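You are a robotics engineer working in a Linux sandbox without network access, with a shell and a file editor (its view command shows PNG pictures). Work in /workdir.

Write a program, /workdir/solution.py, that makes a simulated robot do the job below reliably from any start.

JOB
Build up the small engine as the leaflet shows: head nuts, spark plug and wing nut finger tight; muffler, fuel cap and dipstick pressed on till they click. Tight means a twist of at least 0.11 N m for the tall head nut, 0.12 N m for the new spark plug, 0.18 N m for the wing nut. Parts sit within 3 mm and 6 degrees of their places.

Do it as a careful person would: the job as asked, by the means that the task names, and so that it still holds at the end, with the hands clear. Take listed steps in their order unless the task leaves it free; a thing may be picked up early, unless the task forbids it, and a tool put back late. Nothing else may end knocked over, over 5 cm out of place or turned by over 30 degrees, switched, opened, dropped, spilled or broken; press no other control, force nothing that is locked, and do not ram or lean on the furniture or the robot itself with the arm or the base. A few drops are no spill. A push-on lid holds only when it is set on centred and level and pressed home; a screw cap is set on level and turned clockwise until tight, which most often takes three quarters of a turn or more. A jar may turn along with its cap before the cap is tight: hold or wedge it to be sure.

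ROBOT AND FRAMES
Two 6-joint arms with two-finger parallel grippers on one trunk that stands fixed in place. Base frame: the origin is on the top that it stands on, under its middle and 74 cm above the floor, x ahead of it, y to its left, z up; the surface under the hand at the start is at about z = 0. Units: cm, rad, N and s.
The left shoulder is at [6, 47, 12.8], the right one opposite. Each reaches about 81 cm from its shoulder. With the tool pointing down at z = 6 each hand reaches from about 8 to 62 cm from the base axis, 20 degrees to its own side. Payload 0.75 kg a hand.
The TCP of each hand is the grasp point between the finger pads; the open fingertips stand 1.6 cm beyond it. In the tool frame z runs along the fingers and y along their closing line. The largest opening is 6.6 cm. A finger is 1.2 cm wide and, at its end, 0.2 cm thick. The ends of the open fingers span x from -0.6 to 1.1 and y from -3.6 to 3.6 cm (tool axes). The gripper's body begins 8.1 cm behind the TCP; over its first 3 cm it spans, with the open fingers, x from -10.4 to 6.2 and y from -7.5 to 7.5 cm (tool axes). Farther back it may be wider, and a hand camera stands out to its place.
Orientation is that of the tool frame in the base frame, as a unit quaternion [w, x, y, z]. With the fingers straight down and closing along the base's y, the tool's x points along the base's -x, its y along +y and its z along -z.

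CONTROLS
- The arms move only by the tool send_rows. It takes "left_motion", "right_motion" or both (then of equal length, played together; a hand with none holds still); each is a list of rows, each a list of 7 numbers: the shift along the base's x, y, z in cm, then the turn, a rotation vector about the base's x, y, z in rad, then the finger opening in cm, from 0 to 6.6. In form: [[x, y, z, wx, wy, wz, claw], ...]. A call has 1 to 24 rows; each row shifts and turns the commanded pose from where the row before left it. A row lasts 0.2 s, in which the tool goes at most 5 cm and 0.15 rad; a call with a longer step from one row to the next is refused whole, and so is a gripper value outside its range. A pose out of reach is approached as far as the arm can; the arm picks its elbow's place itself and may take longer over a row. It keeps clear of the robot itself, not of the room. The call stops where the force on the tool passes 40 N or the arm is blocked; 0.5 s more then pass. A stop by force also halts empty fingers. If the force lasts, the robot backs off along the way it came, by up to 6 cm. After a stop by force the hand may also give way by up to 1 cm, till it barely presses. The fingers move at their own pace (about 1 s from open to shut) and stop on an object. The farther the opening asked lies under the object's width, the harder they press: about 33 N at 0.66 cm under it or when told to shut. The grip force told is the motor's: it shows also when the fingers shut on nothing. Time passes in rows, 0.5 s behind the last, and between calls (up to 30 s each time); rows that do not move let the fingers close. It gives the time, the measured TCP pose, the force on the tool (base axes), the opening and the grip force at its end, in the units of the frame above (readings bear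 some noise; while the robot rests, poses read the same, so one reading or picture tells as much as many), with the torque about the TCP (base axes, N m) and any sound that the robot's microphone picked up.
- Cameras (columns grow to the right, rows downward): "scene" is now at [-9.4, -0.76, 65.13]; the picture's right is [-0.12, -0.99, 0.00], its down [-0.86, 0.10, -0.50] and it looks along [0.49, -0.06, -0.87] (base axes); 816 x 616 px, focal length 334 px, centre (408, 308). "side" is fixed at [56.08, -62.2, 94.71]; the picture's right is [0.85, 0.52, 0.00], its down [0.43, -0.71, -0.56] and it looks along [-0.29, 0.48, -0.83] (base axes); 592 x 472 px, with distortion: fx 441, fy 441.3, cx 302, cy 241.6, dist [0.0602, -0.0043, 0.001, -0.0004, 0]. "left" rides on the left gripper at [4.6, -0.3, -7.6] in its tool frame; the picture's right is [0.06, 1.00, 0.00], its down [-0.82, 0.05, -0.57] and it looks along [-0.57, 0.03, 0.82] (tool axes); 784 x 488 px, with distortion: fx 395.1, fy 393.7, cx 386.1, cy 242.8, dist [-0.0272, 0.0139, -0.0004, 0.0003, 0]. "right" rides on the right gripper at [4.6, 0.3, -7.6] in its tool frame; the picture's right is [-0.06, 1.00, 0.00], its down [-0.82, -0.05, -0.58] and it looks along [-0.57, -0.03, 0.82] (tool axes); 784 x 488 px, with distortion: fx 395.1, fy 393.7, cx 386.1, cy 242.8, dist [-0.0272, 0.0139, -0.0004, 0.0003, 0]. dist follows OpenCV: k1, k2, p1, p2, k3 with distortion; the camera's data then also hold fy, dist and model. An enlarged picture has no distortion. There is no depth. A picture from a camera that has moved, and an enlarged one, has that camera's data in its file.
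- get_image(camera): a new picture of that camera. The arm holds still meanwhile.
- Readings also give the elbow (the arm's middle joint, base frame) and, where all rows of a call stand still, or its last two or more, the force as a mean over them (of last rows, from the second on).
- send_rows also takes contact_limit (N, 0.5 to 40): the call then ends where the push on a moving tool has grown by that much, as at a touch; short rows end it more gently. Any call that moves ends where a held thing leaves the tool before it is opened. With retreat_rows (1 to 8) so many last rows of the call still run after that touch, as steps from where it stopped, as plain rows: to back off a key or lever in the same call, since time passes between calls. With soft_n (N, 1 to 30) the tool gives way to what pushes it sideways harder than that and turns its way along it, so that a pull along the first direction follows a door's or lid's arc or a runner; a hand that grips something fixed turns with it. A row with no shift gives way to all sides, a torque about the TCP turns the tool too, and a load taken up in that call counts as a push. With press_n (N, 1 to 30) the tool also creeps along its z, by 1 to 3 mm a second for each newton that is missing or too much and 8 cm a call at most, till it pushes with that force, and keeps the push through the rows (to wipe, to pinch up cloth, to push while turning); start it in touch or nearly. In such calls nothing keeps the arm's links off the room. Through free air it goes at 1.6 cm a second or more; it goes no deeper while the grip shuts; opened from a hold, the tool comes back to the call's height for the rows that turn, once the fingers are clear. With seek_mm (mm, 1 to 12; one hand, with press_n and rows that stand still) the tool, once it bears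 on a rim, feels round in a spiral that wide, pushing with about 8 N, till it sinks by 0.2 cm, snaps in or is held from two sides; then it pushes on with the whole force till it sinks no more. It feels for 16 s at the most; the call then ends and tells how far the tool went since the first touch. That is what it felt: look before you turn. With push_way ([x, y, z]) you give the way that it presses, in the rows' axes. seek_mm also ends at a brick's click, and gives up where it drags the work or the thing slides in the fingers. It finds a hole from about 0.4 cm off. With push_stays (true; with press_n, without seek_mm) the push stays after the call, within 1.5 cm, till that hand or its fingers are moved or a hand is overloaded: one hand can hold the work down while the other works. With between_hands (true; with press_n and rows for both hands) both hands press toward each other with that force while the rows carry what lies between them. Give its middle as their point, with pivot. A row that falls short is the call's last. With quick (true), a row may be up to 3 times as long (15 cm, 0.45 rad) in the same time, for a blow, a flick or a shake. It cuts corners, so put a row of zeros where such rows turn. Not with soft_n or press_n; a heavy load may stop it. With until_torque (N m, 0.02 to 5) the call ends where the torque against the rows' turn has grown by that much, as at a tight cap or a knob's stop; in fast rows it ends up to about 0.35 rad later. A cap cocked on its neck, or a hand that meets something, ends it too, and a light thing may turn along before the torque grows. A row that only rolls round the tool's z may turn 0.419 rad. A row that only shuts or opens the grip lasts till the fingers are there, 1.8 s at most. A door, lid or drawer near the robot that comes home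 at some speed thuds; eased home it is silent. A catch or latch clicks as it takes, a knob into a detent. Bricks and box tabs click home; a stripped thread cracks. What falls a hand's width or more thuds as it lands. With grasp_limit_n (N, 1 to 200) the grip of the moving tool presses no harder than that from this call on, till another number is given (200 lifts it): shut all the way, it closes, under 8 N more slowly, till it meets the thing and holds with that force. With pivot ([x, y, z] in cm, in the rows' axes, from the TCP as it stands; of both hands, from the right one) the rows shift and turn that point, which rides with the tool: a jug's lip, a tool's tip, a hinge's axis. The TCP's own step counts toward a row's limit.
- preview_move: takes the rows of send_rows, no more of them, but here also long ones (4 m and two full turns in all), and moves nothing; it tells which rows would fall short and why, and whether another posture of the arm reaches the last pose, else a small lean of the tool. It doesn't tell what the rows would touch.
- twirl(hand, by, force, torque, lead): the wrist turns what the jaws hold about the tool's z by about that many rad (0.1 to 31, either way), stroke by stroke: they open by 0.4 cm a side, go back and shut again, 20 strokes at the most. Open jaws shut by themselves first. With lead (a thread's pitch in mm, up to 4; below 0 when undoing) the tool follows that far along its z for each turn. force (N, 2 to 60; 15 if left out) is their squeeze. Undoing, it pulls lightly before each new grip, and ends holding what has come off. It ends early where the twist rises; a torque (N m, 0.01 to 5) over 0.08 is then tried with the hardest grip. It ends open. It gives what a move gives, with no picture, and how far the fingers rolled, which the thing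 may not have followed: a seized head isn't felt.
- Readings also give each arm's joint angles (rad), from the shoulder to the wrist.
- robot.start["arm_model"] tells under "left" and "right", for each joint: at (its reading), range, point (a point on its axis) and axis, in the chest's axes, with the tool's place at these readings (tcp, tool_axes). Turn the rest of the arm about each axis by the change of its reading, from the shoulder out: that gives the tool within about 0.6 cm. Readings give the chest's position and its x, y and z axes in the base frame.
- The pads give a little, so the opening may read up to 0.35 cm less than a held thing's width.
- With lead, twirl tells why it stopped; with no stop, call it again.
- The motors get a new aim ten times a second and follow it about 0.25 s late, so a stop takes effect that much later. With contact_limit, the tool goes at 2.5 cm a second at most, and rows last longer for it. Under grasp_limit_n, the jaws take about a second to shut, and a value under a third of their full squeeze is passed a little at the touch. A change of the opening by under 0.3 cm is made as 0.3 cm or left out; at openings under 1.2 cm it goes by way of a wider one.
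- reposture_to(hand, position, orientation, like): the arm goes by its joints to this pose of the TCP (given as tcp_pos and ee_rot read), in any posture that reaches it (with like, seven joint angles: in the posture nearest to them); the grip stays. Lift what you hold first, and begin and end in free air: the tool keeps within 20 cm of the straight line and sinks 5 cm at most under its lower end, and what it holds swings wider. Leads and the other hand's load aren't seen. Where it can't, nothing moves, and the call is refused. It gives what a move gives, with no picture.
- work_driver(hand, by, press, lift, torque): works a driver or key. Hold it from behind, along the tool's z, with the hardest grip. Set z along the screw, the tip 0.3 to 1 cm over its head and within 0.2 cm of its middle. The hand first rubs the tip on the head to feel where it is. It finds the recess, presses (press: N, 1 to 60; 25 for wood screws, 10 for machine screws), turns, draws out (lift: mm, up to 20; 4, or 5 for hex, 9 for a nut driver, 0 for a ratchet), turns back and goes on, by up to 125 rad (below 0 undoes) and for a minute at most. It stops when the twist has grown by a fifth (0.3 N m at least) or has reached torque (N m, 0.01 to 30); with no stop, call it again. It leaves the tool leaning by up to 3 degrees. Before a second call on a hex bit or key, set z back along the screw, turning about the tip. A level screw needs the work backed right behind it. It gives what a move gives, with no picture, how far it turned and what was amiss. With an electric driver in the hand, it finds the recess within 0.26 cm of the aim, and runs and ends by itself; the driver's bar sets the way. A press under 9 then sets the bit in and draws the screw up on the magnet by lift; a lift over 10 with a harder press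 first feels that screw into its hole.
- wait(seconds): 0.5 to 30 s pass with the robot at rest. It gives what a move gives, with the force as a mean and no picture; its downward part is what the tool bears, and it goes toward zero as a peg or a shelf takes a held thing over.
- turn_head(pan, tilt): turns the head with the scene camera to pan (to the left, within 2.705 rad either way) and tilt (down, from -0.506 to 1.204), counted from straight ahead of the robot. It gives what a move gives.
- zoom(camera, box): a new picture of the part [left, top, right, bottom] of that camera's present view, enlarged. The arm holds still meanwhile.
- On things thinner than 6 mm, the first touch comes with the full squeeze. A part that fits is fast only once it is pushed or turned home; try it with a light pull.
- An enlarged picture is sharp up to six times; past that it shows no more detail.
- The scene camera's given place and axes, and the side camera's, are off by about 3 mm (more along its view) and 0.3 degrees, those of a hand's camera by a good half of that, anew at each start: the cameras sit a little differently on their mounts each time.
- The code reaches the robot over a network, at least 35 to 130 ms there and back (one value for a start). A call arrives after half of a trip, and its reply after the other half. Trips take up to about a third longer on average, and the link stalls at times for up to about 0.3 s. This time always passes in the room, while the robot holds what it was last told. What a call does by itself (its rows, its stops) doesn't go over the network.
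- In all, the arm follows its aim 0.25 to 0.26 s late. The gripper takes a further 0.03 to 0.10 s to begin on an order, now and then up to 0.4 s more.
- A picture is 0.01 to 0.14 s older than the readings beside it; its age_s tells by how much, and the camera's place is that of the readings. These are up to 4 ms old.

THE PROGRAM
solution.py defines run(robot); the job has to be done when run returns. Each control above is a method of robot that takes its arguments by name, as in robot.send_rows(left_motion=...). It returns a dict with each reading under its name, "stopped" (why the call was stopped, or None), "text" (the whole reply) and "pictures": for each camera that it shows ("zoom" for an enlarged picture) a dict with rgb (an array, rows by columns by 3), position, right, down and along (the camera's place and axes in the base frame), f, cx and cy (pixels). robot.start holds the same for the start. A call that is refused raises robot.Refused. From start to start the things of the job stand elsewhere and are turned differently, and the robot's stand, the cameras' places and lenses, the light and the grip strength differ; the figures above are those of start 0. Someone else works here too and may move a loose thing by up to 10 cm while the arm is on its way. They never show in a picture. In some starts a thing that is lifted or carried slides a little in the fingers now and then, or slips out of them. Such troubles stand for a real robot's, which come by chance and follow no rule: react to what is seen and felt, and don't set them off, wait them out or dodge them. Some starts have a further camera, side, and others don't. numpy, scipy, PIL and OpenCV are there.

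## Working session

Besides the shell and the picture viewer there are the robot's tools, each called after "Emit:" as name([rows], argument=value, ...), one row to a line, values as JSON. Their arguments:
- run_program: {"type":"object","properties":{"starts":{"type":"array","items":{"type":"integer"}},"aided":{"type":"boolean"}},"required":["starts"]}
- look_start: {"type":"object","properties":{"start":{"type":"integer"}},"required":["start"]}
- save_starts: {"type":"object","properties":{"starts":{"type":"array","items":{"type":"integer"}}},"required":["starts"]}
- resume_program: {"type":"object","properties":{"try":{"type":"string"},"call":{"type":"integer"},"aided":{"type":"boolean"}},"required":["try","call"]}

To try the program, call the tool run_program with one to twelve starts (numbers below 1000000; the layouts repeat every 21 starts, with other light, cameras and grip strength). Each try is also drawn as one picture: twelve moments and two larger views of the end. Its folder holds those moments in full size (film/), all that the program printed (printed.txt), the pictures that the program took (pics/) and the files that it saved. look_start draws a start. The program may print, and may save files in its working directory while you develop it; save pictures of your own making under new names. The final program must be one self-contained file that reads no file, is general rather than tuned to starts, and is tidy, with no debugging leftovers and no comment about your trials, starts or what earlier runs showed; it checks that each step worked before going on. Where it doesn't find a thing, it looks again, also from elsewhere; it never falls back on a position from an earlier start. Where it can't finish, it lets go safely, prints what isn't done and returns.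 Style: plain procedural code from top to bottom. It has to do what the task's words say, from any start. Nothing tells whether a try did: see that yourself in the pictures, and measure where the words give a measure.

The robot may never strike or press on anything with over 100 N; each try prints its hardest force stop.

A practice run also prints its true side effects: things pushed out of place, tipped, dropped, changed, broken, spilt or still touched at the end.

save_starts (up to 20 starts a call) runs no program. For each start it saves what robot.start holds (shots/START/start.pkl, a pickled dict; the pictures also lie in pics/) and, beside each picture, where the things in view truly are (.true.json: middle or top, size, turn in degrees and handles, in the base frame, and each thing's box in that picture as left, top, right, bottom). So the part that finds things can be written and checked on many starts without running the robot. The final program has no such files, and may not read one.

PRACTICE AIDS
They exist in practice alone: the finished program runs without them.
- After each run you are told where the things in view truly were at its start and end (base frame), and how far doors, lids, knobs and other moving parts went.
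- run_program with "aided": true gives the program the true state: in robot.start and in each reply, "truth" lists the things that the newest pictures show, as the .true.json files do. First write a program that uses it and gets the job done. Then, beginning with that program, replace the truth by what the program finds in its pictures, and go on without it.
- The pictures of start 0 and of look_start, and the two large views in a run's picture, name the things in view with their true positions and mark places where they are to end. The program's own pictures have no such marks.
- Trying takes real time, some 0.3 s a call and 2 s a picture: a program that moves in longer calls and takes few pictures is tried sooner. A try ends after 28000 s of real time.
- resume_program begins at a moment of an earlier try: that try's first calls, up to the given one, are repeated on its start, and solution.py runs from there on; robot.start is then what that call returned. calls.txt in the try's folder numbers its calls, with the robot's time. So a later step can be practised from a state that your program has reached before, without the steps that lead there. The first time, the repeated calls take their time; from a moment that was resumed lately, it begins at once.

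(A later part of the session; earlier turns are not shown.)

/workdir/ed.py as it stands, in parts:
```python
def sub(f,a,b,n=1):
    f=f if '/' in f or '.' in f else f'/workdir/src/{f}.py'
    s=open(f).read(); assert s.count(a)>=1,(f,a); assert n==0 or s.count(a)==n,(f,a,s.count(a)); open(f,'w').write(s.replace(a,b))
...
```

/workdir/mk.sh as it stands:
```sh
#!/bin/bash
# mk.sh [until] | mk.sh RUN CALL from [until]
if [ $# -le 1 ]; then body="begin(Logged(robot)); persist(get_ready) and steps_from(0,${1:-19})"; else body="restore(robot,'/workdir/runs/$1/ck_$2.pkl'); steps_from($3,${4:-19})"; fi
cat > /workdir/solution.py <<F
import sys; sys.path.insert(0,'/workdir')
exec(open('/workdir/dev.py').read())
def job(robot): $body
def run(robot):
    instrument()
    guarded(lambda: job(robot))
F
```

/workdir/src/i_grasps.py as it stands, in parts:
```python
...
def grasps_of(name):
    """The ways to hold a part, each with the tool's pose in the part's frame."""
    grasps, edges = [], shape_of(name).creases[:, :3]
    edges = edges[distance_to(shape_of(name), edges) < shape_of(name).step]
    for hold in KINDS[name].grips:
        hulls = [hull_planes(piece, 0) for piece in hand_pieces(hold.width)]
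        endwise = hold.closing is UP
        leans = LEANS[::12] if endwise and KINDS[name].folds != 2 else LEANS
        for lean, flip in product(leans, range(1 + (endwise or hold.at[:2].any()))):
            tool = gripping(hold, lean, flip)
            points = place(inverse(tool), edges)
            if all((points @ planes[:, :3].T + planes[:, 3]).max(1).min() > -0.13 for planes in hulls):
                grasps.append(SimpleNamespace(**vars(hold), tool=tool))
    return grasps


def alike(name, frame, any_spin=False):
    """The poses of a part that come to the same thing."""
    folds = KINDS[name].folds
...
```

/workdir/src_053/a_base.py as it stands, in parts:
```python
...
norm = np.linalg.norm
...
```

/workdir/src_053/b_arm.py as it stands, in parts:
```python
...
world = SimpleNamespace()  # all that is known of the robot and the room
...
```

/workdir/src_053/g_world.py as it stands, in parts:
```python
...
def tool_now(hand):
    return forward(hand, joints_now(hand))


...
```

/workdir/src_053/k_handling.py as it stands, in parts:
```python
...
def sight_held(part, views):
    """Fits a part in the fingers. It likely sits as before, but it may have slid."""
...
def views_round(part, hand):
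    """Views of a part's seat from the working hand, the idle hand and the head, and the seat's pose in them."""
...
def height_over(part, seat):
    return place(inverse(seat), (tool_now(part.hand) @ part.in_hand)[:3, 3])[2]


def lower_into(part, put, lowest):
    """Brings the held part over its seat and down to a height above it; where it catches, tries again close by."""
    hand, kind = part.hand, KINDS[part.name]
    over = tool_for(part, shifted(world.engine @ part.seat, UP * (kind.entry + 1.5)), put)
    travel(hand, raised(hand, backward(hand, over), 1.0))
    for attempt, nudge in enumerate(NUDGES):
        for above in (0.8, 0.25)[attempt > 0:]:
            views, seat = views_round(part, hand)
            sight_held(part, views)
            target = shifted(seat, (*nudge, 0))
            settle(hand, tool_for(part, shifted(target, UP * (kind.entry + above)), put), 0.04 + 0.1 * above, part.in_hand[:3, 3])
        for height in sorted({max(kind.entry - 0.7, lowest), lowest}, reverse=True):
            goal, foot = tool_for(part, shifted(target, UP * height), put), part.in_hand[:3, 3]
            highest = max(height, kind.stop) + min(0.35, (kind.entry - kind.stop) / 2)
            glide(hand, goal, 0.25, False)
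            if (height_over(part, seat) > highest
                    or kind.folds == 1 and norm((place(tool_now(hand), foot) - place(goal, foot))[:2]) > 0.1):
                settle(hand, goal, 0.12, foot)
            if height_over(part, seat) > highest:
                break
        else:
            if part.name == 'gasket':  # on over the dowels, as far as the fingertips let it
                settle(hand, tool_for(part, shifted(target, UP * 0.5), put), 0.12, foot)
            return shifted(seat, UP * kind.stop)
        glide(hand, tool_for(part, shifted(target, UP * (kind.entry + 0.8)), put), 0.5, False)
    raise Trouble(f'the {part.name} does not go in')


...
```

```bash
cd /workdir && python3 - <<'E'
from ed import *
sub('src/i_grasps.py',"""                grasps.append(SimpleNamespace(**vars(hold), tool=tool))
    return grasps
""","""                grasps.append(SimpleNamespace(**vars(hold), tool=tool))
    for grasp in grasps:
        if name == 'dipstick' and norm((grasp.tool @ world.arms['left'].mount)[:2, 3]) < 5:
            grasp.cost += 0.7  # the knob would hide the rod from the hand's camera
    return grasps
""")
sub('src/k_handling.py',"""def lower_into(part, put, lowest):""","""def has_missed(part):
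    \"\"\"Looks whether a held rod has gone down beside its tube, which is not to be felt.\"\"\"
    views, seat = views_round(part, part.hand)
    sight_held(part, views)
    return norm((tool_now(part.hand) @ part.in_hand - seat)[:2, 3]) > 0.75


def lower_into(part, put, lowest):""")
sub('src/k_handling.py',"""            if height_over(part, seat) > highest:
                break
        else:""","""            if height_over(part, seat) > highest or part.name == 'dipstick' and height > lowest and has_missed(part):
                break
        else:""")
E
sed -n 1,148p harness.py | cut -c1-220
```

```text
"""Development harness: logs calls, saves overlays and checkpoints. exec'd into dev's globals."""
import os, traceback
class Logged:
    def __init__(s,robot,n=0):
        s.r=robot; s.start=robot.start; s.Refused=robot.Refused; s.n=n; s.truth={}; s.log=[]; s.eat(robot.start); s.verbose=False
    def eat(s,r):
        T=r.get('truth') or []
        if isinstance(T,dict): T=T.get('things',[])
        s.last_truth=T
        for t in T: s.truth[(t['name'],tuple(t['centre']))]=t
    def __getattr__(s,name):
        def call(**k):
            r=getattr(s.r,name)(**k); s.n+=1; s.eat(r)
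            s.log.append((s.n,name,k,{a:b for a,b in r.items() if a not in('pictures','truth')}))
            odd=[f'{a}={str(b)[:110]}' for a,b in r.items() if (a=='stopped' and b) or 'out of reach' in a or 'sound' in a or 'hear' in a]
            if odd: say('   !',name,*odd)
            if s.verbose in k: h=[a[:-7] for a in k if 'motion' in a][0]; say('   .',{a:b for a,b in k.items() if 'motion' not in a},r[h+'_tcp_pos'],r[h+'_ft_force'],brief(r))
            return r
        return call
KNOWN=('stopped','text','pictures','truth','time_s','chest position','chest axes','head pan, tilt')
def brief(r):
    return ' '.join(f'{a}={b}' for a,b in r.items() if a not in KNOWN and not a.startswith(('left_','right_')) and 'joints allow' not in a)
def say(*a):
    with open('log.txt','a') as f: print(f"[{getattr(world,'robot',None) and world.robot.n}|{world.reading['time_s']:.0f}s]" if hasattr(world,'reading') else '',*a,file=f)
def state(h):
    r=world.reading; return f"w={r[h+'_gripper_width']} g={r[h+'_grasp_force']} F={r[h+'_ft_force']} M={r[h+'_wrist_torque']}"
def checkpoint(tag):
    d={k:v for k,v in vars(world).items() if k!='robot'}
    for v in d['lenses'].values(): v.levels={}; v.things=[]
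    pickle.dump(d,open(f'ck_{world.robot.n}.pkl','wb')); say('== checkpoint',tag)
def restore(robot,path):
    world.clicked=False; world.lifted=set(); vars(world).update(pickle.load(open(path,'rb'))); world.robot=Logged(robot,int(path.split('ck_')[-1][:-4]))
def snap(tag,view,items,point,half,px=420):
    os.makedirs('ov',exist_ok=True); snap.k+=1
    cv2.imwrite(f'ov/{world.robot.n:04d}_{snap.k%100:02d}_{tag.replace(" ","_")}.jpg',draw(view,items,crop=(point,half,px),gain=1.25,label=f'{world.robot.n} {tag}'),[1,88])
snap.k=0
def keep(tag,**k):
    """Stores a view with its context for work offline."""
    os.makedirs('views',exist_ok=True)
    vs=[SimpleNamespace(**{**vars(v),'levels':{},'things':[],'rgb':cv2.imencode('.jpg',v.rgb,[1,97])[1]}) for v in k.pop('views')]
    pickle.dump(dict(k,views=vs,things=things(),tag=tag),open(f'views/{world.robot.n:04d}_{tag.replace(" ","_")}.pkl','wb'))
def unkeep(f):
    d=pickle.load(open(f,'rb'))
    for v in d['views']: v.rgb=cv2.imdecode(v.rgb,1)
    return d
def wrap(name):
    def deco(f):
        inner=globals()[name]; globals()[name]=lambda *a,**k: f(inner,*a,**k)
    return deco
LAST=SimpleNamespace(result=None,all=[])
def instrument():
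    @wrap('fit')
    def _(f,*a,**k): LAST.result=f(*a,**k); LAST.all=LAST.all[-200:]+[LAST.result]; return LAST.result
    @wrap('search')
    def _(f,*a,**k): LAST.result=f(*a,**k); return LAST.result
    @wrap('sight_engine')
    def _(f,view,reach=0.25):
        E=world.engine; F=view.frame; r=f(view,reach); R=LAST.result
        say(f'  engine {view.camera} score {R.score:.2f} n {R.count} off',place(inverse(E)@R.frame,UP*DECK)-UP*DECK,(difference(E,R.frame)[3:]/DEG).round(1),'' if r is None else f'left {place(inverse(world.engine)@r,UP*D
        if r is None or reach>.5: snap('engine',view,[(shape_of('engine'),view.frame@inverse(F)@R.frame)],place(world.engine,UP*DECK),12,520)
        return r
    @wrap('sight_part')
    def _(f,part,P,views,*a,**k):
        LAST.all=[]; ok=f(part,P,views,*a,**k); R=([r for r in LAST.all if r.frame is part.frame] or [LAST.result])[0]; m=middle_of(part.name,R.frame)
        say(f'  part {part.name} {ok} score {R.score:.2f} n {R.count} off',m-middle_of(part.name,P),(difference(P,unspun(part.name,R.frame,P) if KINDS[part.name].folds!=2 else R.frame)[3:]/DEG).round(1))
        snap(f'see {part.name} {R.score:.2f}',views[0],[(shape_of(part.name),R.frame)],m,shape_of(part.name).size+.6); keep('see '+part.name,views=views,name=part.name,frame=R.frame,start=P); return ok
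    @wrap('sight_seated')
    def _(f,part,*a,**k):
        P=part.frame; h=f(part,*a,**k); R=LAST.result; m=middle_of(part.name,R.frame)
        say(f'  seated {part.name} {h if h is None else round(h,2)} score {R.score:.2f} n {R.count} at',place(inverse(world.engine@part.seat),R.frame[:3,3]),'tilt',round(tilt(R.frame)/DEG,1))
        for v in LAST.views: snap(f'set {part.name} {R.score:.2f}',v,[(shape_of(part.name),R.frame)],m,shape_of(part.name).size+1.2)
        keep('set '+part.name,views=LAST.views,name=part.name,frame=R.frame,start=P,seat=LAST.seat); return h
    @wrap('views_round')
    def _(f,*a,**k): LAST.views,LAST.seat=f(*a,**k); return LAST.views,LAST.seat
    @wrap('fit_engine')
    def _(f,view,reach):
        r=f(view,reach); R=LAST.result
        if view.camera=="scene" or "views_round"==sys._getframe(2).f_code.co_name:
            say(f'  engine side {view.camera} score {R.score:.2f} n {R.count} off',place(inverse(world.engine)@R.frame,UP*DECK)-UP*DECK,(difference(world.engine,R.frame)[3:]/DEG).round(1))
            if r is None: snap('engine',view,[(shape_of('engine'),R.frame)],place(world.engine,UP*DECK),12,520)
        return r
    @wrap('sight_held')
    def _(f,part,views,*a,**k):
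        P=part.in_hand; LAST.all=[]; T=tool_now(part.hand)
        try: f(part,views,*a,**k)
        finally:
            R=min(LAST.all,key=lambda r:norm(r.frame-T@part.in_hand)); Q=inverse(T)@R.frame; m=middle_of(part.name,R.frame)
            say(f'  held {part.name} score {R.score:.2f} ({LAST.all[0].score:.2f}/{LAST.result.score:.2f}) n {R.count} off',middle_of(part.name,Q)-middle_of(part.name,P),(difference(P,unspun(part.name,Q,P))[3:]/DEG).roun
            for v in views: snap(f'held {part.name} {R.score:.2f}',v,[(shape_of(part.name),R.frame)],m,shape_of(part.name).size+.8)
            keep('held '+part.name,views=views,name=part.name,frame=R.frame,tool=T,start=T@P)
    @wrap('roll')
    def _(f,hand,angle,opening,*a,**k):
        q=joints_now(hand)[5]; ok=f(hand,angle,opening,*a,**k)
        if opening<2 and (angle>.4 or twist_now(hand)>.19): say(f'  roll {joints_now(hand)[5]-q:.2f}/{angle:.2f} twist {twist_now(hand):.2f} w={width_now(hand)}',place(inverse(world.engine),place(tool_now(hand),UP)),roun
        return ok
    @wrap('plan_move')
    def _(f,part,*a,**k):
        b=f(part,*a,**k)
        if any(part is p for p in world.parts): say(f'  plan {part.name} at',part.frame[:3,3].round(1),f'{b.cost:.2f}',*((b.hand,'lean',round(np.arccos(-b.grasp.tool[2,2])/DEG),b.grasp.at,backward(b.hand,b.pick).round(1)
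        return b
    @wrap('revised')
    def _(f,part,plan,goals):
        c=difference(plan.put, tool_for(part, goals.frames[plan.goal], plan.put)); say(f'  revise {norm(c[:3]):.2f} {norm(c[3:]):.2f}'); r=f(part,plan,goals)
        if r[0] is not plan.put: say('  REVISED',backward(part.hand,r[0]))
        return r
    @wrap('settle')
    def _(f,hand,target,tolerance=0.05,point=(0,0,0)):
        n=world.robot.n; f(hand,target,tolerance,point); now=tool_now(hand)
        say(f'  settle {world.robot.n-n} calls',place(now,point)-place(target,point),round(norm(difference(target,now)[3:])/DEG,2))
    @wrap('height_over')
    def _(f,part,seat):
        r=f(part,seat); say('  over seat',place(inverse(seat),(tool_now(part.hand)@part.in_hand)[:3,3]),state(part.hand)); return r
    @wrap('set_fingers')
    def _(f,hand,*a,**k): f(hand,*a,**k); say('  fingers',a,state(hand))
    @wrap('identify')
    def _(f,blob,view):
        n=len(things()); r=f(blob,view); c,rad=circle_round(blob)
        if view.camera!='scene' and (r or len(blob)>30):
            new=things()[-1] if r else None
            say('  blob',view.camera,c[:2].round(),len(blob),new and new[0]); snap('blob',view,[(shape_of(new[0]),new[1])] if r else [],c,rad+2,240)
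        return r
    @wrap('find_with')
    def _(f,camera):
        r=f(camera); say(' found with',camera,'missing',missing())
        if camera!='scene': keep('survey',views=[r[0]])
        return r
    @wrap('survey')
    def _(f):
        r=f(); say('survey:',*[f'{p.name}{middle_of(p.name,p.frame)[:2].round().astype(int)}' for p in world.parts if not p.seated]); checkpoint('survey'); return r
    @wrap('find_fallen')
    def _(f,name,views):
        n=len(world.parts); t=time.process_time(); f(name,views); p=world.parts[-1]
        say(' find_fallen',name,round(time.process_time()-t),'s',*((middle_of(name,p.frame).round(1),round(tilt(p.frame)/DEG)) if len(world.parts)>n else ()))
    @wrap('fit_on')
    def _(f,name,seat):
        say('STEP',name)
        try: f(name,seat)
        except Exception as e: say('TROUBLE',e,[f'{q.name}:{q.lineno}' for q in traceback.extract_tb(e.__traceback__) if q.name!='_'][1:]); raise
        p=[p for p in world.parts if p.seat is seat and p.seated][0]; truth_of(p); world.count=getattr(world,'count',0)+1; checkpoint('done '+name)
    @wrap('clear_hands')
    def _(f):
        try: f()
        except Exception as e: say('TROUBLE clear',e,[f'{q.name}:{q.lineno}' for q in traceback.extract_tb(e.__traceback__) if q.name!='_'][1:]); raise
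    @wrap('press_home')
    def _(f,part):
        world.robot.verbose='press_n'
        try: return f(part)
        finally: world.robot.verbose=False
```

```bash
cd /workdir && ./mk.sh
```

```text
(no output)
```

Emit:
run_program(starts=[224,230,220,225,210,227])

```text
start 224: the program ran to its end; ended at 1912 s after 1336 calls; force stops 0; side effects: none; picture: runs/055_start224/film.png
truly, at the start (base frame, cm): intake valve middle [20.5, -31.7, 0.7], turned 91.0 degrees; exhaust valve middle [13.8, -4.4, 0.7], turned -55.0 degrees; dowel sleeve middle [55.3, 27.1, 0.7], turned 144.0 degrees; dowel sleeve middle [39.4, 25.1, 0.7], turned -20.0 degrees; copper head gasket middle [52.2, 16.3, 1.3], turned -94.0 degrees; cylinder head middle [25.9, 25.7, 1.5], turned 94.0 degrees; air cleaner pan middle [6.8, -21.1, 0.7], turned -134.0 degrees; pleated element middle [27.0, -44.6, 1.8], turned 128.0 degrees; air cleaner lid middle [36.9, -46.8, 0.6], turned 57.0 degrees; tank strainer middle [45.3, 27.7, 1.6], turned 5.0 degrees; tall head nut middle [13.3, 14.1, 0.9], turned 112.0 degrees; tall head nut middle [20.5, 7.1, 0.9], turned -96.0 degrees; tall head nut middle [49.2, -4.2, 0.9], turned 41.0 degrees; tall head nut middle [33.9, -31.0, 0.9], turned -55.0 degrees; new spark plug middle [44.0, -25.6, 6.4], turned -75.0 degrees; wing nut middle [22.2, -7.3, 0.7], turned -18.0 degrees
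truly, at the end (base frame, cm): intake valve middle [30.4, -0.1, 12.5], turned -125.0 degrees; exhaust valve middle [33.6, -0.1, 12.5], turned 83.0 degrees; dowel sleeve middle [29.0, 6.5, 16.0], turned 102.0 degrees; dowel sleeve middle [35.6, -1.5, 16.0], turned -18.0 degrees; copper head gasket middle [32.0, 2.4, 16.1], turned -90.0 degrees; cylinder head middle [32.0, 2.4, 17.6], turned -90.0 degrees; air cleaner pan middle [29.0, -8.0, 15.7], turned -148.0 degrees; pleated element middle [29.0, -8.1, 17.1], turned -163.0 degrees; air cleaner lid middle [28.9, -8.0, 18.6], turned -152.0 degrees; tank strainer middle [33.2, 13.7, 14.3], turned -9.0 degrees; tall head nut middle [35.6, -1.5, 19.6], turned 30.0 degrees; tall head nut middle [35.0, 6.5, 19.6], turned 179.0 degrees; tall head nut middle [28.4, -1.5, 19.6], turned -103.0 degrees; tall head nut middle [29.0, 6.5, 19.6], turned -86.0 degrees; new spark plug middle [32.0, 1.2, 21.6], turned 125.0 degrees; wing nut middle [29.0, -8.0, 20.2], turned 84.0 degrees
trouble: the wing nut is not in the hand

start 230: the program ran to its end; ended at 1746 s after 1319 calls; force stops 0; side effects: none; picture: runs/055_start230/film.png
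truly, at the start (base frame, cm): intake valve middle [41.1, 0.0, 0.7], turned -16.0 degrees; exhaust valve middle [27.8, -31.9, 0.7], turned 25.0 degrees; dowel sleeve middle [15.5, -7.0, 0.7], turned -6.0 degrees; dowel sleeve middle [19.7, 26.2, 0.7], turned -144.0 degrees; copper head gasket middle [43.2, 24.1, 1.3], turned -51.0 degrees; cylinder head middle [53.1, 9.5, 1.5], turned 86.0 degrees; air cleaner pan middle [27.9, -44.5, 0.7], turned -36.0 degrees; pleated element middle [6.5, -10.1, 1.8], turned -173.0 degrees; air cleaner lid middle [26.3, -20.3, 0.6], turned -134.0 degrees; tank strainer middle [33.7, 39.6, 1.6], turned 86.0 degrees; tall head nut middle [35.2, -29.2, 0.9], turned 153.0 degrees; tall head nut middle [22.5, -28.1, 0.9], turned 77.0 degrees; tall head nut middle [34.1, -20.3, 0.9], turned -35.0 degrees; tall head nut middle [16.5, -28.2, 0.9], turned 65.0 degrees; new spark plug middle [42.2, -25.2, 6.4], turned -91.0 degrees; wing nut middle [36.4, -45.4, 0.8], turned 141.0 degrees
truly, at the end (base frame, cm): intake valve middle [25.4, -5.1, 12.5], turned -90.0 degrees; exhaust valve middle [28.6, -5.1, 12.5], turned 55.0 degrees; dowel sleeve middle [30.6, -6.5, 16.0], turned 54.0 degrees; copper head gasket middle [27.0, -2.5, 16.1], turned -90.0 degrees; cylinder head middle [27.0, -2.6, 17.6], turned -90.0 degrees; air cleaner pan middle [23.9, -13.0, 15.7], turned 39.0 degrees; pleated element middle [24.1, -13.0, 17.1], turned 172.0 degrees; air cleaner lid middle [24.0, -13.0, 18.6], turned -58.0 degrees; tall head nut middle [24.0, 1.5, 19.6], turned -41.0 degrees; tall head nut middle [30.6, -6.5, 19.6], turned -40.0 degrees; tall head nut middle [23.4, -6.5, 19.6], turned 178.0 degrees; tall head nut middle [30.0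, 1.5, 19.6], turned -74.0 degrees; new spark plug middle [27.0, -3.8, 21.6], turned -104.0 degrees; wing nut middle [24.0, -13.0, 20.2], turned -132.0 degrees; muffler middle [33.6, -11.3, 16.6], turned 128.0 degrees; fuel cap middle [28.2, 8.7, 15.5], turned -119.0 degrees

start 220: the program ran to its end; ended at 1877 s after 1343 calls; force stops 0; side effects: none; picture: runs/055_start220/film.png
truly, at the start (base frame, cm): intake valve middle [19.4, -37.7, 0.7], turned -166.0 degrees; exhaust valve middle [45.0, -52.9, 0.7], turned -43.0 degrees; dowel sleeve middle [45.2, 19.1, 0.7], turned -98.0 degrees; dowel sleeve middle [17.2, 8.1, 0.7], turned 148.0 degrees; copper head gasket middle [53.2, 17.8, 1.3], turned -94.0 degrees; cylinder head middle [11.3, 28.4, 1.5], turned -78.0 degrees; air cleaner pan middle [21.3, -24.8, 0.7], turned 11.0 degrees; pleated element middle [15.1, -1.9, 1.8], turned 98.0 degrees; air cleaner lid middle [24.7, -54.4, 0.6], turned -37.0 degrees; tank strainer middle [10.9, 10.0, 1.6], turned 144.0 degrees; tall head nut middle [9.4, -16.5, 0.9], turned -29.0 degrees; tall head nut middle [10.9, -22.7, 0.9], turned 33.0 degrees; tall head nut middle [29.2, -29.4, 0.9], turned 159.0 degrees; tall head nut middle [30.8, -24.6, 0.9], turned 27.0 degrees; new spark plug middle [43.5, -36.4, 6.4], turned -77.0 degrees; wing nut middle [28.8, -43.7, 0.8], turned -83.0 degrees
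truly, at the end (base frame, cm): intake valve middle [30.4, -10.1, 12.5], turned -92.0 degrees; exhaust valve middle [33.6, -10.1, 12.5], turned 90.0 degrees; dowel sleeve middle [29.0, -3.5, 16.0], turned 93.0 degrees; copper head gasket middle [32.1, -7.5, 16.1], turned -90.0 degrees; cylinder head middle [32.0, -7.4, 17.6], turned -90.0 degrees; air cleaner pan middle [29.1, -17.9, 15.7], turned -4.0 degrees; pleated element middle [29.0, -18.0, 17.1], turned 24.0 degrees; air cleaner lid middle [29.0, -18.0, 18.6], turned 8.0 degrees; tank strainer middle [33.2, 3.7, 14.3], turned 174.0 degrees; tall head nut middle [29.0, -3.5, 19.6], turned -44.0 degrees; tall head nut middle [35.6, -11.5, 19.6], turned -35.0 degrees; tall head nut middle [28.4, -11.5, 19.6], turned -43.0 degrees; tall head nut middle [35.0, -3.5, 19.6], turned -130.0 degrees; new spark plug middle [32.0, -8.6, 21.6], turned 31.0 degrees; wing nut middle [29.0, -18.0, 20.2], turned -111.0 degrees; muffler middle [38.6, -16.3, 16.6], turned -56.0 degrees
trouble: the arm was held up

start 225: the program ran to its end; ended at 1935 s after 1343 calls; force stops 0; side effects: none; picture: runs/055_start225/film.png
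truly, at the start (base frame, cm): intake valve middle [29.5, -28.2, 0.7], turned -82.0 degrees; exhaust valve middle [34.3, -20.9, 0.7], turned -7.0 degrees; dowel sleeve middle [42.1, 20.8, 0.7], turned -22.0 degrees; dowel sleeve middle [19.4, 9.4, 0.7], turned 46.0 degrees; copper head gasket middle [51.2, 21.5, 1.3], turned -118.0 degrees; cylinder head middle [20.6, 28.3, 1.5], turned 12.0 degrees; air cleaner pan middle [46.6, 6.6, 0.7], turned -78.0 degrees; pleated element middle [15.8, -12.3, 1.8], turned 150.0 degrees; air cleaner lid middle [37.8, -50.6, 0.6], turned 93.0 degrees; tank strainer middle [13.9, 7.2, 1.6], turned 152.0 degrees; tall head nut middle [49.2, 0.1, 0.9], turned -25.0 degrees; tall head nut middle [17.3, -5.1, 0.9], turned -58.0 degrees; tall head nut middle [35.6, -41.1, 0.9], turned 53.0 degrees; tall head nut middle [10.7, -23.5, 0.9], turned 85.0 degrees; new spark plug middle [44.7, -31.9, 6.4], turned -90.0 degrees; wing nut middle [26.5, -22.3, 0.8], turned -33.0 degrees
truly, at the end (base frame, cm): intake valve middle [30.4, -5.1, 12.5], turned -111.0 degrees; dowel sleeve middle [29.0, 1.5, 16.0], turned -47.0 degrees; dowel sleeve middle [35.6, -6.5, 16.0], turned 165.0 degrees; copper head gasket middle [32.0, -2.5, 16.1], turned -90.0 degrees; cylinder head middle [32.0, -2.6, 17.6], turned -90.0 degrees; air cleaner pan middle [29.0, -12.9, 15.7], turned -108.0 degrees; pleated element middle [29.0, -13.1, 17.1], turned 149.0 degrees; air cleaner lid middle [29.0, -13.1, 18.6], turned -151.0 degrees; tall head nut middle [28.4, -6.5, 19.6], turned 138.0 degrees; tall head nut middle [35.0, 1.5, 19.6], turned 19.0 degrees; tall head nut middle [35.6, -6.5, 19.6], turned -61.0 degrees; tall head nut middle [29.0, 1.5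, 19.6], turned 141.0 degrees; new spark plug middle [32.0, -3.8, 21.6], turned -109.0 degrees; wing nut middle [29.0, -13.0, 20.2], turned -148.0 degrees; muffler middle [38.6, -11.3, 16.6], turned -27.0 degrees; fuel cap middle [33.2, 8.7, 15.5], turned 98.0 degrees
trouble: the head is not where it was
trouble: the spark plug is not where it was

start 210: the program ran to its end; ended at 1853 s after 1327 calls; force stops 15, the hardest at 40 N; side effects: none; picture: runs/055_start210/film.png
truly, at the start (base frame, cm): intake valve middle [32.3, -14.5, 0.7], turned -75.0 degrees; exhaust valve middle [46.8, -5.1, 0.7], turned 37.0 degrees; dowel sleeve middle [34.7, 41.2, 0.7], turned -97.0 degrees; dowel sleeve middle [57.3, 13.1, 0.7], turned 85.0 degrees; copper head gasket middle [49.7, 26.7, 1.3], turned -80.0 degrees; cylinder head middle [18.5, 20.4, 1.5], turned -111.0 degrees; air cleaner pan middle [50.0, 5.9, 0.7], turned -88.0 degrees; pleated element middle [10.1, -0.3, 1.8], turned -158.0 degrees; air cleaner lid middle [20.8, -31.0, 0.6], turned -23.0 degrees; tank strainer middle [20.0, -0.8, 1.6], turned 99.0 degrees; tall head nut middle [7.6, -25.2, 0.9], turned -25.0 degrees; tall head nut middle [21.6, -46.8, 0.9], turned 81.0 degrees; tall head nut middle [27.5, -21.5, 0.9], turned -105.0 degrees; tall head nut middle [16.9, -19.5, 0.9], turned -143.0 degrees; new spark plug middle [44.0, -32.7, 6.4], turned -96.0 degrees; wing nut middle [36.3, -42.3, 0.8], turned -38.0 degrees
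truly, at the end (base frame, cm): intake valve middle [30.4, -0.1, 12.5], turned -137.0 degrees; exhaust valve middle [33.5, -0.1, 12.5], turned 87.0 degrees; dowel sleeve middle [35.6, -1.5, 16.0], turned 41.0 degrees; copper head gasket middle [32.0, 2.5, 16.1], turned -90.0 degrees; cylinder head middle [32.0, 2.4, 17.6], turned -90.0 degrees; air cleaner pan middle [28.9, -8.0, 15.7], turned -89.0 degrees; pleated element middle [29.0, -7.9, 17.1], turned -115.0 degrees; air cleaner lid middle [29.1, -8.0, 18.6], turned -8.0 degrees; tank strainer middle [33.2, 13.8, 14.3], turned -170.0 degrees; tall head nut middle [29.0, 6.5, 19.6], turned -102.0 degrees; tall head nut middle [35.0, 6.5, 19.6], turned -137.0 degrees; tall head nut middle [28.4, -1.5, 19.6], turned 106.0 degrees; tall head nut middle [35.6, -1.5, 19.6], turned -103.0 degrees; new spark plug middle [32.0, 1.2, 21.6], turned 142.0 degrees; wing nut middle [29.0, -8.0, 20.2], turned 141.0 degrees; muffler middle [38.6, -6.3, 16.7], turned 121.0 degrees
trouble: the arm was held up
trouble: the arm was held up
trouble: the arm was held up
trouble: the arm was held up
trouble: the arm was held up
trouble: the arm was held up
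trouble: the arm was held up
trouble: the arm was held up
trouble: the arm was held up
gave up at muffler
trouble: the arm was held up
trouble: the arm was held up
trouble: the arm was held up
trouble: the arm was held up
trouble: the arm was held up
trouble: the arm was held up
trouble: the arm was held up

start 227: the program ran to its end; ended at 2033 s after 1420 calls; force stops 0; side effects: none; picture: runs/055_start227/film.png
truly, at the start (base frame, cm): intake valve middle [41.7, -12.0, 0.7], turned -95.0 degrees; exhaust valve middle [35.8, -26.4, 0.7], turned -110.0 degrees; dowel sleeve middle [17.7, 35.3, 0.7], turned -100.0 degrees; dowel sleeve middle [34.7, 29.5, 0.7], turned -61.0 degrees; copper head gasket middle [46.4, 27.2, 1.3], turned -116.0 degrees; cylinder head middle [49.7, 10.3, 1.5], turned -119.0 degrees; air cleaner pan middle [25.8, -41.8, 0.7], turned 97.0 degrees; pleated element middle [45.3, -4.2, 1.8], turned -99.0 degrees; air cleaner lid middle [31.8, -19.1, 0.6], turned 87.0 degrees; tank strainer middle [10.6, 32.7, 1.6], turned -147.0 degrees; tall head nut middle [51.6, -2.3, 0.9], turned -18.0 degrees; tall head nut middle [43.5, -41.2, 0.9], turned 127.0 degrees; tall head nut middle [27.7, -25.5, 0.9], turned 34.0 degrees; tall head nut middle [20.8, -11.7, 0.9], turned 1.0 degrees; new spark plug middle [45.4, -29.0, 6.4], turned -96.0 degrees; wing nut middle [23.4, -20.3, 0.8], turned 114.0 degrees
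truly, at the end (base frame, cm): intake valve middle [30.4, -0.1, 12.5], turned -66.0 degrees; exhaust valve middle [33.6, -0.1, 12.5], turned 89.0 degrees; copper head gasket middle [31.9, 2.5, 16.1], turned -90.0 degrees; cylinder head middle [32.0, 2.4, 17.6], turned -90.0 degrees; air cleaner pan middle [29.0, -8.0, 15.7], turned 154.0 degrees; pleated element middle [28.9, -7.9, 17.1], turned -158.0 degrees; air cleaner lid middle [28.9, -8.0, 18.6], turned 116.0 degrees; tank strainer middle [33.3, 13.6, 14.3], turned -176.0 degrees; tall head nut middle [28.4, -1.5, 19.6], turned 148.0 degrees; tall head nut middle [35.6, -1.5, 19.6], turned -51.0 degrees; tall head nut middle [29.0, 6.5, 19.6], turned 164.0 degrees; tall head nut middle [35.0, 6.5, 19.6], turned 33.0 degrees; new spark plug middle [32.0, 1.2, 21.6], turned 121.0 degrees; wing nut middle [29.0, -8.0, 20.2], turned -110.0 degrees; muffler middle [38.6, -6.3, 16.6], turned 103.0 degrees; fuel cap middle [33.2, 13.7, 15.5], turned 156.0 degrees
trouble: the intake valve is not where it was
```

```bash
cd /workdir && awk '/STEP muffler/{f=1} f' runs/055_start210/log.txt | grep -v "engine" | cut -c1-260 | head -60; echo; grep -n -B12 -A3 "TROUBLE" runs/055_start220/log.txt | grep -v engine | cut -c1-260
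```

```text
[1254|1765s] STEP muffler
[1254|1765s]   plan muffler at [44.5 38.2  2.2] 3.32 left lean 38 [0.  0.  5.7] [ 0.1  0.9  1.1 -0.6  1.9 -0.4] [-1.   0.5  1.  -0.3  1.   0.4]
[1257|1775s]   part muffler True score 0.64 n 202 off [-0.05  0.14 -0.16] [ 0.3 -0.4  0.1]
[1261|1780s]   settle 3 calls [0.06 0.01 0.02] 0.18
[1262|1780s]   part muffler True score 0.62 n 424 off [-0.06  0.14 -0.16] [ 0.3 -0.4  0. ]
[1263|1781s]   settle 0 calls [-0.02 -0.02 -0.04] 0.45
[1264|1781s]   part muffler True score 0.62 n 651 off [-0.07  0.14 -0.16] [ 0.2 -0.3 -0.1]
[1265|1783s]   settle 0 calls [-0.03  0.06 -0.02] 0.14
[1266|1784s]   fingers (0,) w=4.06 g=33.1 F=[8.4, 0.9, 0.1] M=[-0.03, 0.16, -0.05]
[1268|1786s]   held muffler score 0.71 (0.71/0.71) n 179 off [ 0.01 -0.05  0.04] [-0.1  0.2  0.1] w=4.06
[1268|1786s]   revise 0.52 0.01
[1274|1796s]   held muffler score 0.55 (0.55/0.56) n 549 off [-0.11  0.05 -0.01] [ 0.  -0.1 -0. ] w=4.06
[1276|1799s]   settle 2 calls [-0.02 -0.1   0.04] 0.42
[1279|1799s]   held muffler score 0.66 (0.66/0.66) n 320 off [-0.07  0.01 -0.  ] [ 0.  -0.1 -0. ] w=4.06
[1285|1806s]   settle 6 calls [ 0.02 -0.01  0.02] 0.28
[1286|1807s]   over seat [0.02 0.02 0.96] w=4.04 g=32.3 F=[2.1, -2.9, 3.6] M=[0.19, 0.1, 0.04]
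[1286|1807s]   over seat [0.02 0.02 0.96] w=4.04 g=32.3 F=[2.1, -2.9, 3.6] M=[0.19, 0.1, 0.04]
[1287|1808s]   over seat [-0.02  0.    0.88] w=4.04 g=32.3 F=[4.4, -8.7, 4.8] M=[0.14, 0.05, 0.07]
[1289|1810s]   settle 2 calls [-0.02  0.01  0.1 ] 0.16
[1289|1810s]   over seat [-0.02  0.01  0.6 ] w=4.04 g=32.5 F=[2.7, -5.9, 2.8] M=[0.18, 0.07, 0.05]
[1290|1811s]   fingers (5.14,) w=5.14 g=0.0 F=[5.0, -6.1, 2.2] M=[0.07, 0.12, 0.04]
[1294|1813s]   seated muffler 0.11 score 0.65 n 350 at [ 0.01 -0.03  0.11] tilt 0.1
[1295|1813s]    ! send_rows stopped=stopped in row 1 (left hand): the force on the tool passed its limit at 40 N (the readings are from after the 
[1296|1816s] TROUBLE the arm was held up ['<lambda>:48', 'press_home:402', 'hover_over:345', 'park:276', 'travel:269']
[1297|1816s]    ! send_rows stopped=stopped in row 1 (left hand): the force on the tool passed its limit at 40 N (the readings are from after the 
[1298|1818s] TROUBLE clear the arm was held up ['park:276', 'travel:269']
[1299|1818s]    ! send_rows stopped=stopped in row 1 (left hand): the force on the tool passed its limit at 40 N (the readings are from after the 
[1300|1820s] TROUBLE clear the arm was held up ['park:276', 'travel:269']
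[1301|1820s]    ! send_rows stopped=stopped in row 1 (left hand): the force on the tool passed its limit at 40 N (the readings are from after the 
[1302|1822s] TROUBLE clear the arm was held up ['park:276', 'travel:269']
[1303|1822s]    ! send_rows stopped=stopped in row 1 (left hand): the force on the tool passed its limit at 40 N (the readings are from after the 
[1304|1824s] TROUBLE clear the arm was held up ['park:276', 'travel:269']
[1305|1824s]    ! send_rows stopped=stopped in row 1 (left hand): the force on the tool passed its limit at 40 N (the readings are from after the 
[1306|1826s] TROUBLE clear the arm was held up ['park:276', 'travel:269']
[1307|1826s]    ! send_rows stopped=stopped in row 1 (left hand): the force on the tool passed its limit at 40 N (the readings are from after the 
[1308|1828s] TROUBLE clear the arm was held up ['park:276', 'travel:269']
[1309|1828s]    ! send_rows stopped=stopped in row 1 (left hand): the force on the tool passed its limit at 40 N (the readings are from after the 
[1310|1830s] TROUBLE clear the arm was held up ['park:276', 'travel:269']
[1311|1830s]    ! send_rows stopped=stopped in row 1 (left hand): the force on the tool passed its limit at 40 N (the readings are from after the 
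[1312|1833s] TROUBLE clear the arm was held up ['park:276', 'travel:269']
[1313|1833s]    ! send_rows stopped=stopped in row 1 (left hand): the force on the tool passed its limit at 40 N (the readings are from after the 
[1314|1835s] TROUBLE clear the arm was held up ['park:276', 'travel:269']
[1315|1835s]    ! send_rows stopped=stopped in row 1 (left hand): the force on the tool passed its limit at 40 N (the readings are from after the 
[1316|1837s] TROUBLE clear the arm was held up ['park:276', 'travel:269']
[1317|1837s]    ! send_rows stopped=stopped in row 1 (left hand): the force on the tool passed its limit at 40 N (the readings are from after the 
[1318|1839s] TROUBLE clear the arm was held up ['park:276', 'travel:269']
[1319|1839s]    ! send_rows stopped=stopped in row 1 (left hand): the force on the tool passed its limit at 40 N (the readings are from after the 
[1320|1841s] TROUBLE clear the arm was held up ['park:276', 'travel:269']
[1321|1841s]    ! send_rows stopped=stopped in row 1 (left hand): the force on the tool passed its limit at 40 N (the readings are from after the 
[1322|1843s] TROUBLE clear the arm was held up ['park:276', 'travel:269']
[1323|1843s]    ! send_rows stopped=stopped in row 1 (left hand): the force on the tool passed its limit at 40 N (the readings are from after the 
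[1324|1845s] TROUBLE clear the arm was held up ['park:276', 'travel:269']
[1327|1853s] real 2673 cpu 234

340-[542|765s]   plan head nut at [ 29.5 -25.    1.1] inf
341-[543|765s]   plan head nut at [ 30.4 -29.7   1.1] 2.21 right lean 52 [0.  0.  1.9] [ 1.2  0.1  2.5 -1.1  0.9 -0.7] [ 0.8  0.1  1.8  0.8  0.5 -1. ]
342-[547|780s]   part head nut True score 0.83 n 211 off [-0.08  0.06  0.02] [ 0.   0.1 -0.1]
343-[550|783s]   settle 2 calls [ 0.04  0.04 -0.03] 0.24
344-[551|783s]   part head nut True score 0.72 n 419 off [-0.06  0.03 -0.01] [ 0.1  0.2 -0.1]
345-[557|789s]   settle 5 calls [ 0.05 -0.04  0.02] 0.18
346-[558|789s]   part head nut True score 0.65 n 625 off [-0.07  0.    0.04] [ 0.  -0.  -0.1]
347-[563|794s]   settle 4 calls [ 0.03 -0.03 -0.06] 0.29
348-[564|795s]   fingers (0,) w=1.63 g=33.3 F=[0.2, 2.2, -0.4] M=[-0.08, 0.0, -0.02]
349-[566|796s]   held head nut score 0.79 (0.79/0.73) n 160 off [ 0.07  0.   -0.02] [-0.2 -0.4  0.3] w=1.63
350-[566|796s]   revise 0.12 0.01
351-[567|796s]    ! send_rows stopped=stopped in row 4 (right hand): the held thing left the tool; the commanded pose is now the measured one
352:[568|802s] TROUBLE the arm was held up ['bring:301', 'lower_into:221', 'travel:269']
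353-[570|810s] STEP head nut
354-[570|810s]   plan head nut at [ 29.5 -25.    1.1] inf
355-[570|810s]   plan head nut at [ 29.5 -25.    1.1] 3.52 right lean 97 [0.  0.  1.4] [0.5 0.2 2.2 0.5 0.8 1.4] [ 1.4  0.4  1.8 -0.2  1.2 -0.4]
```

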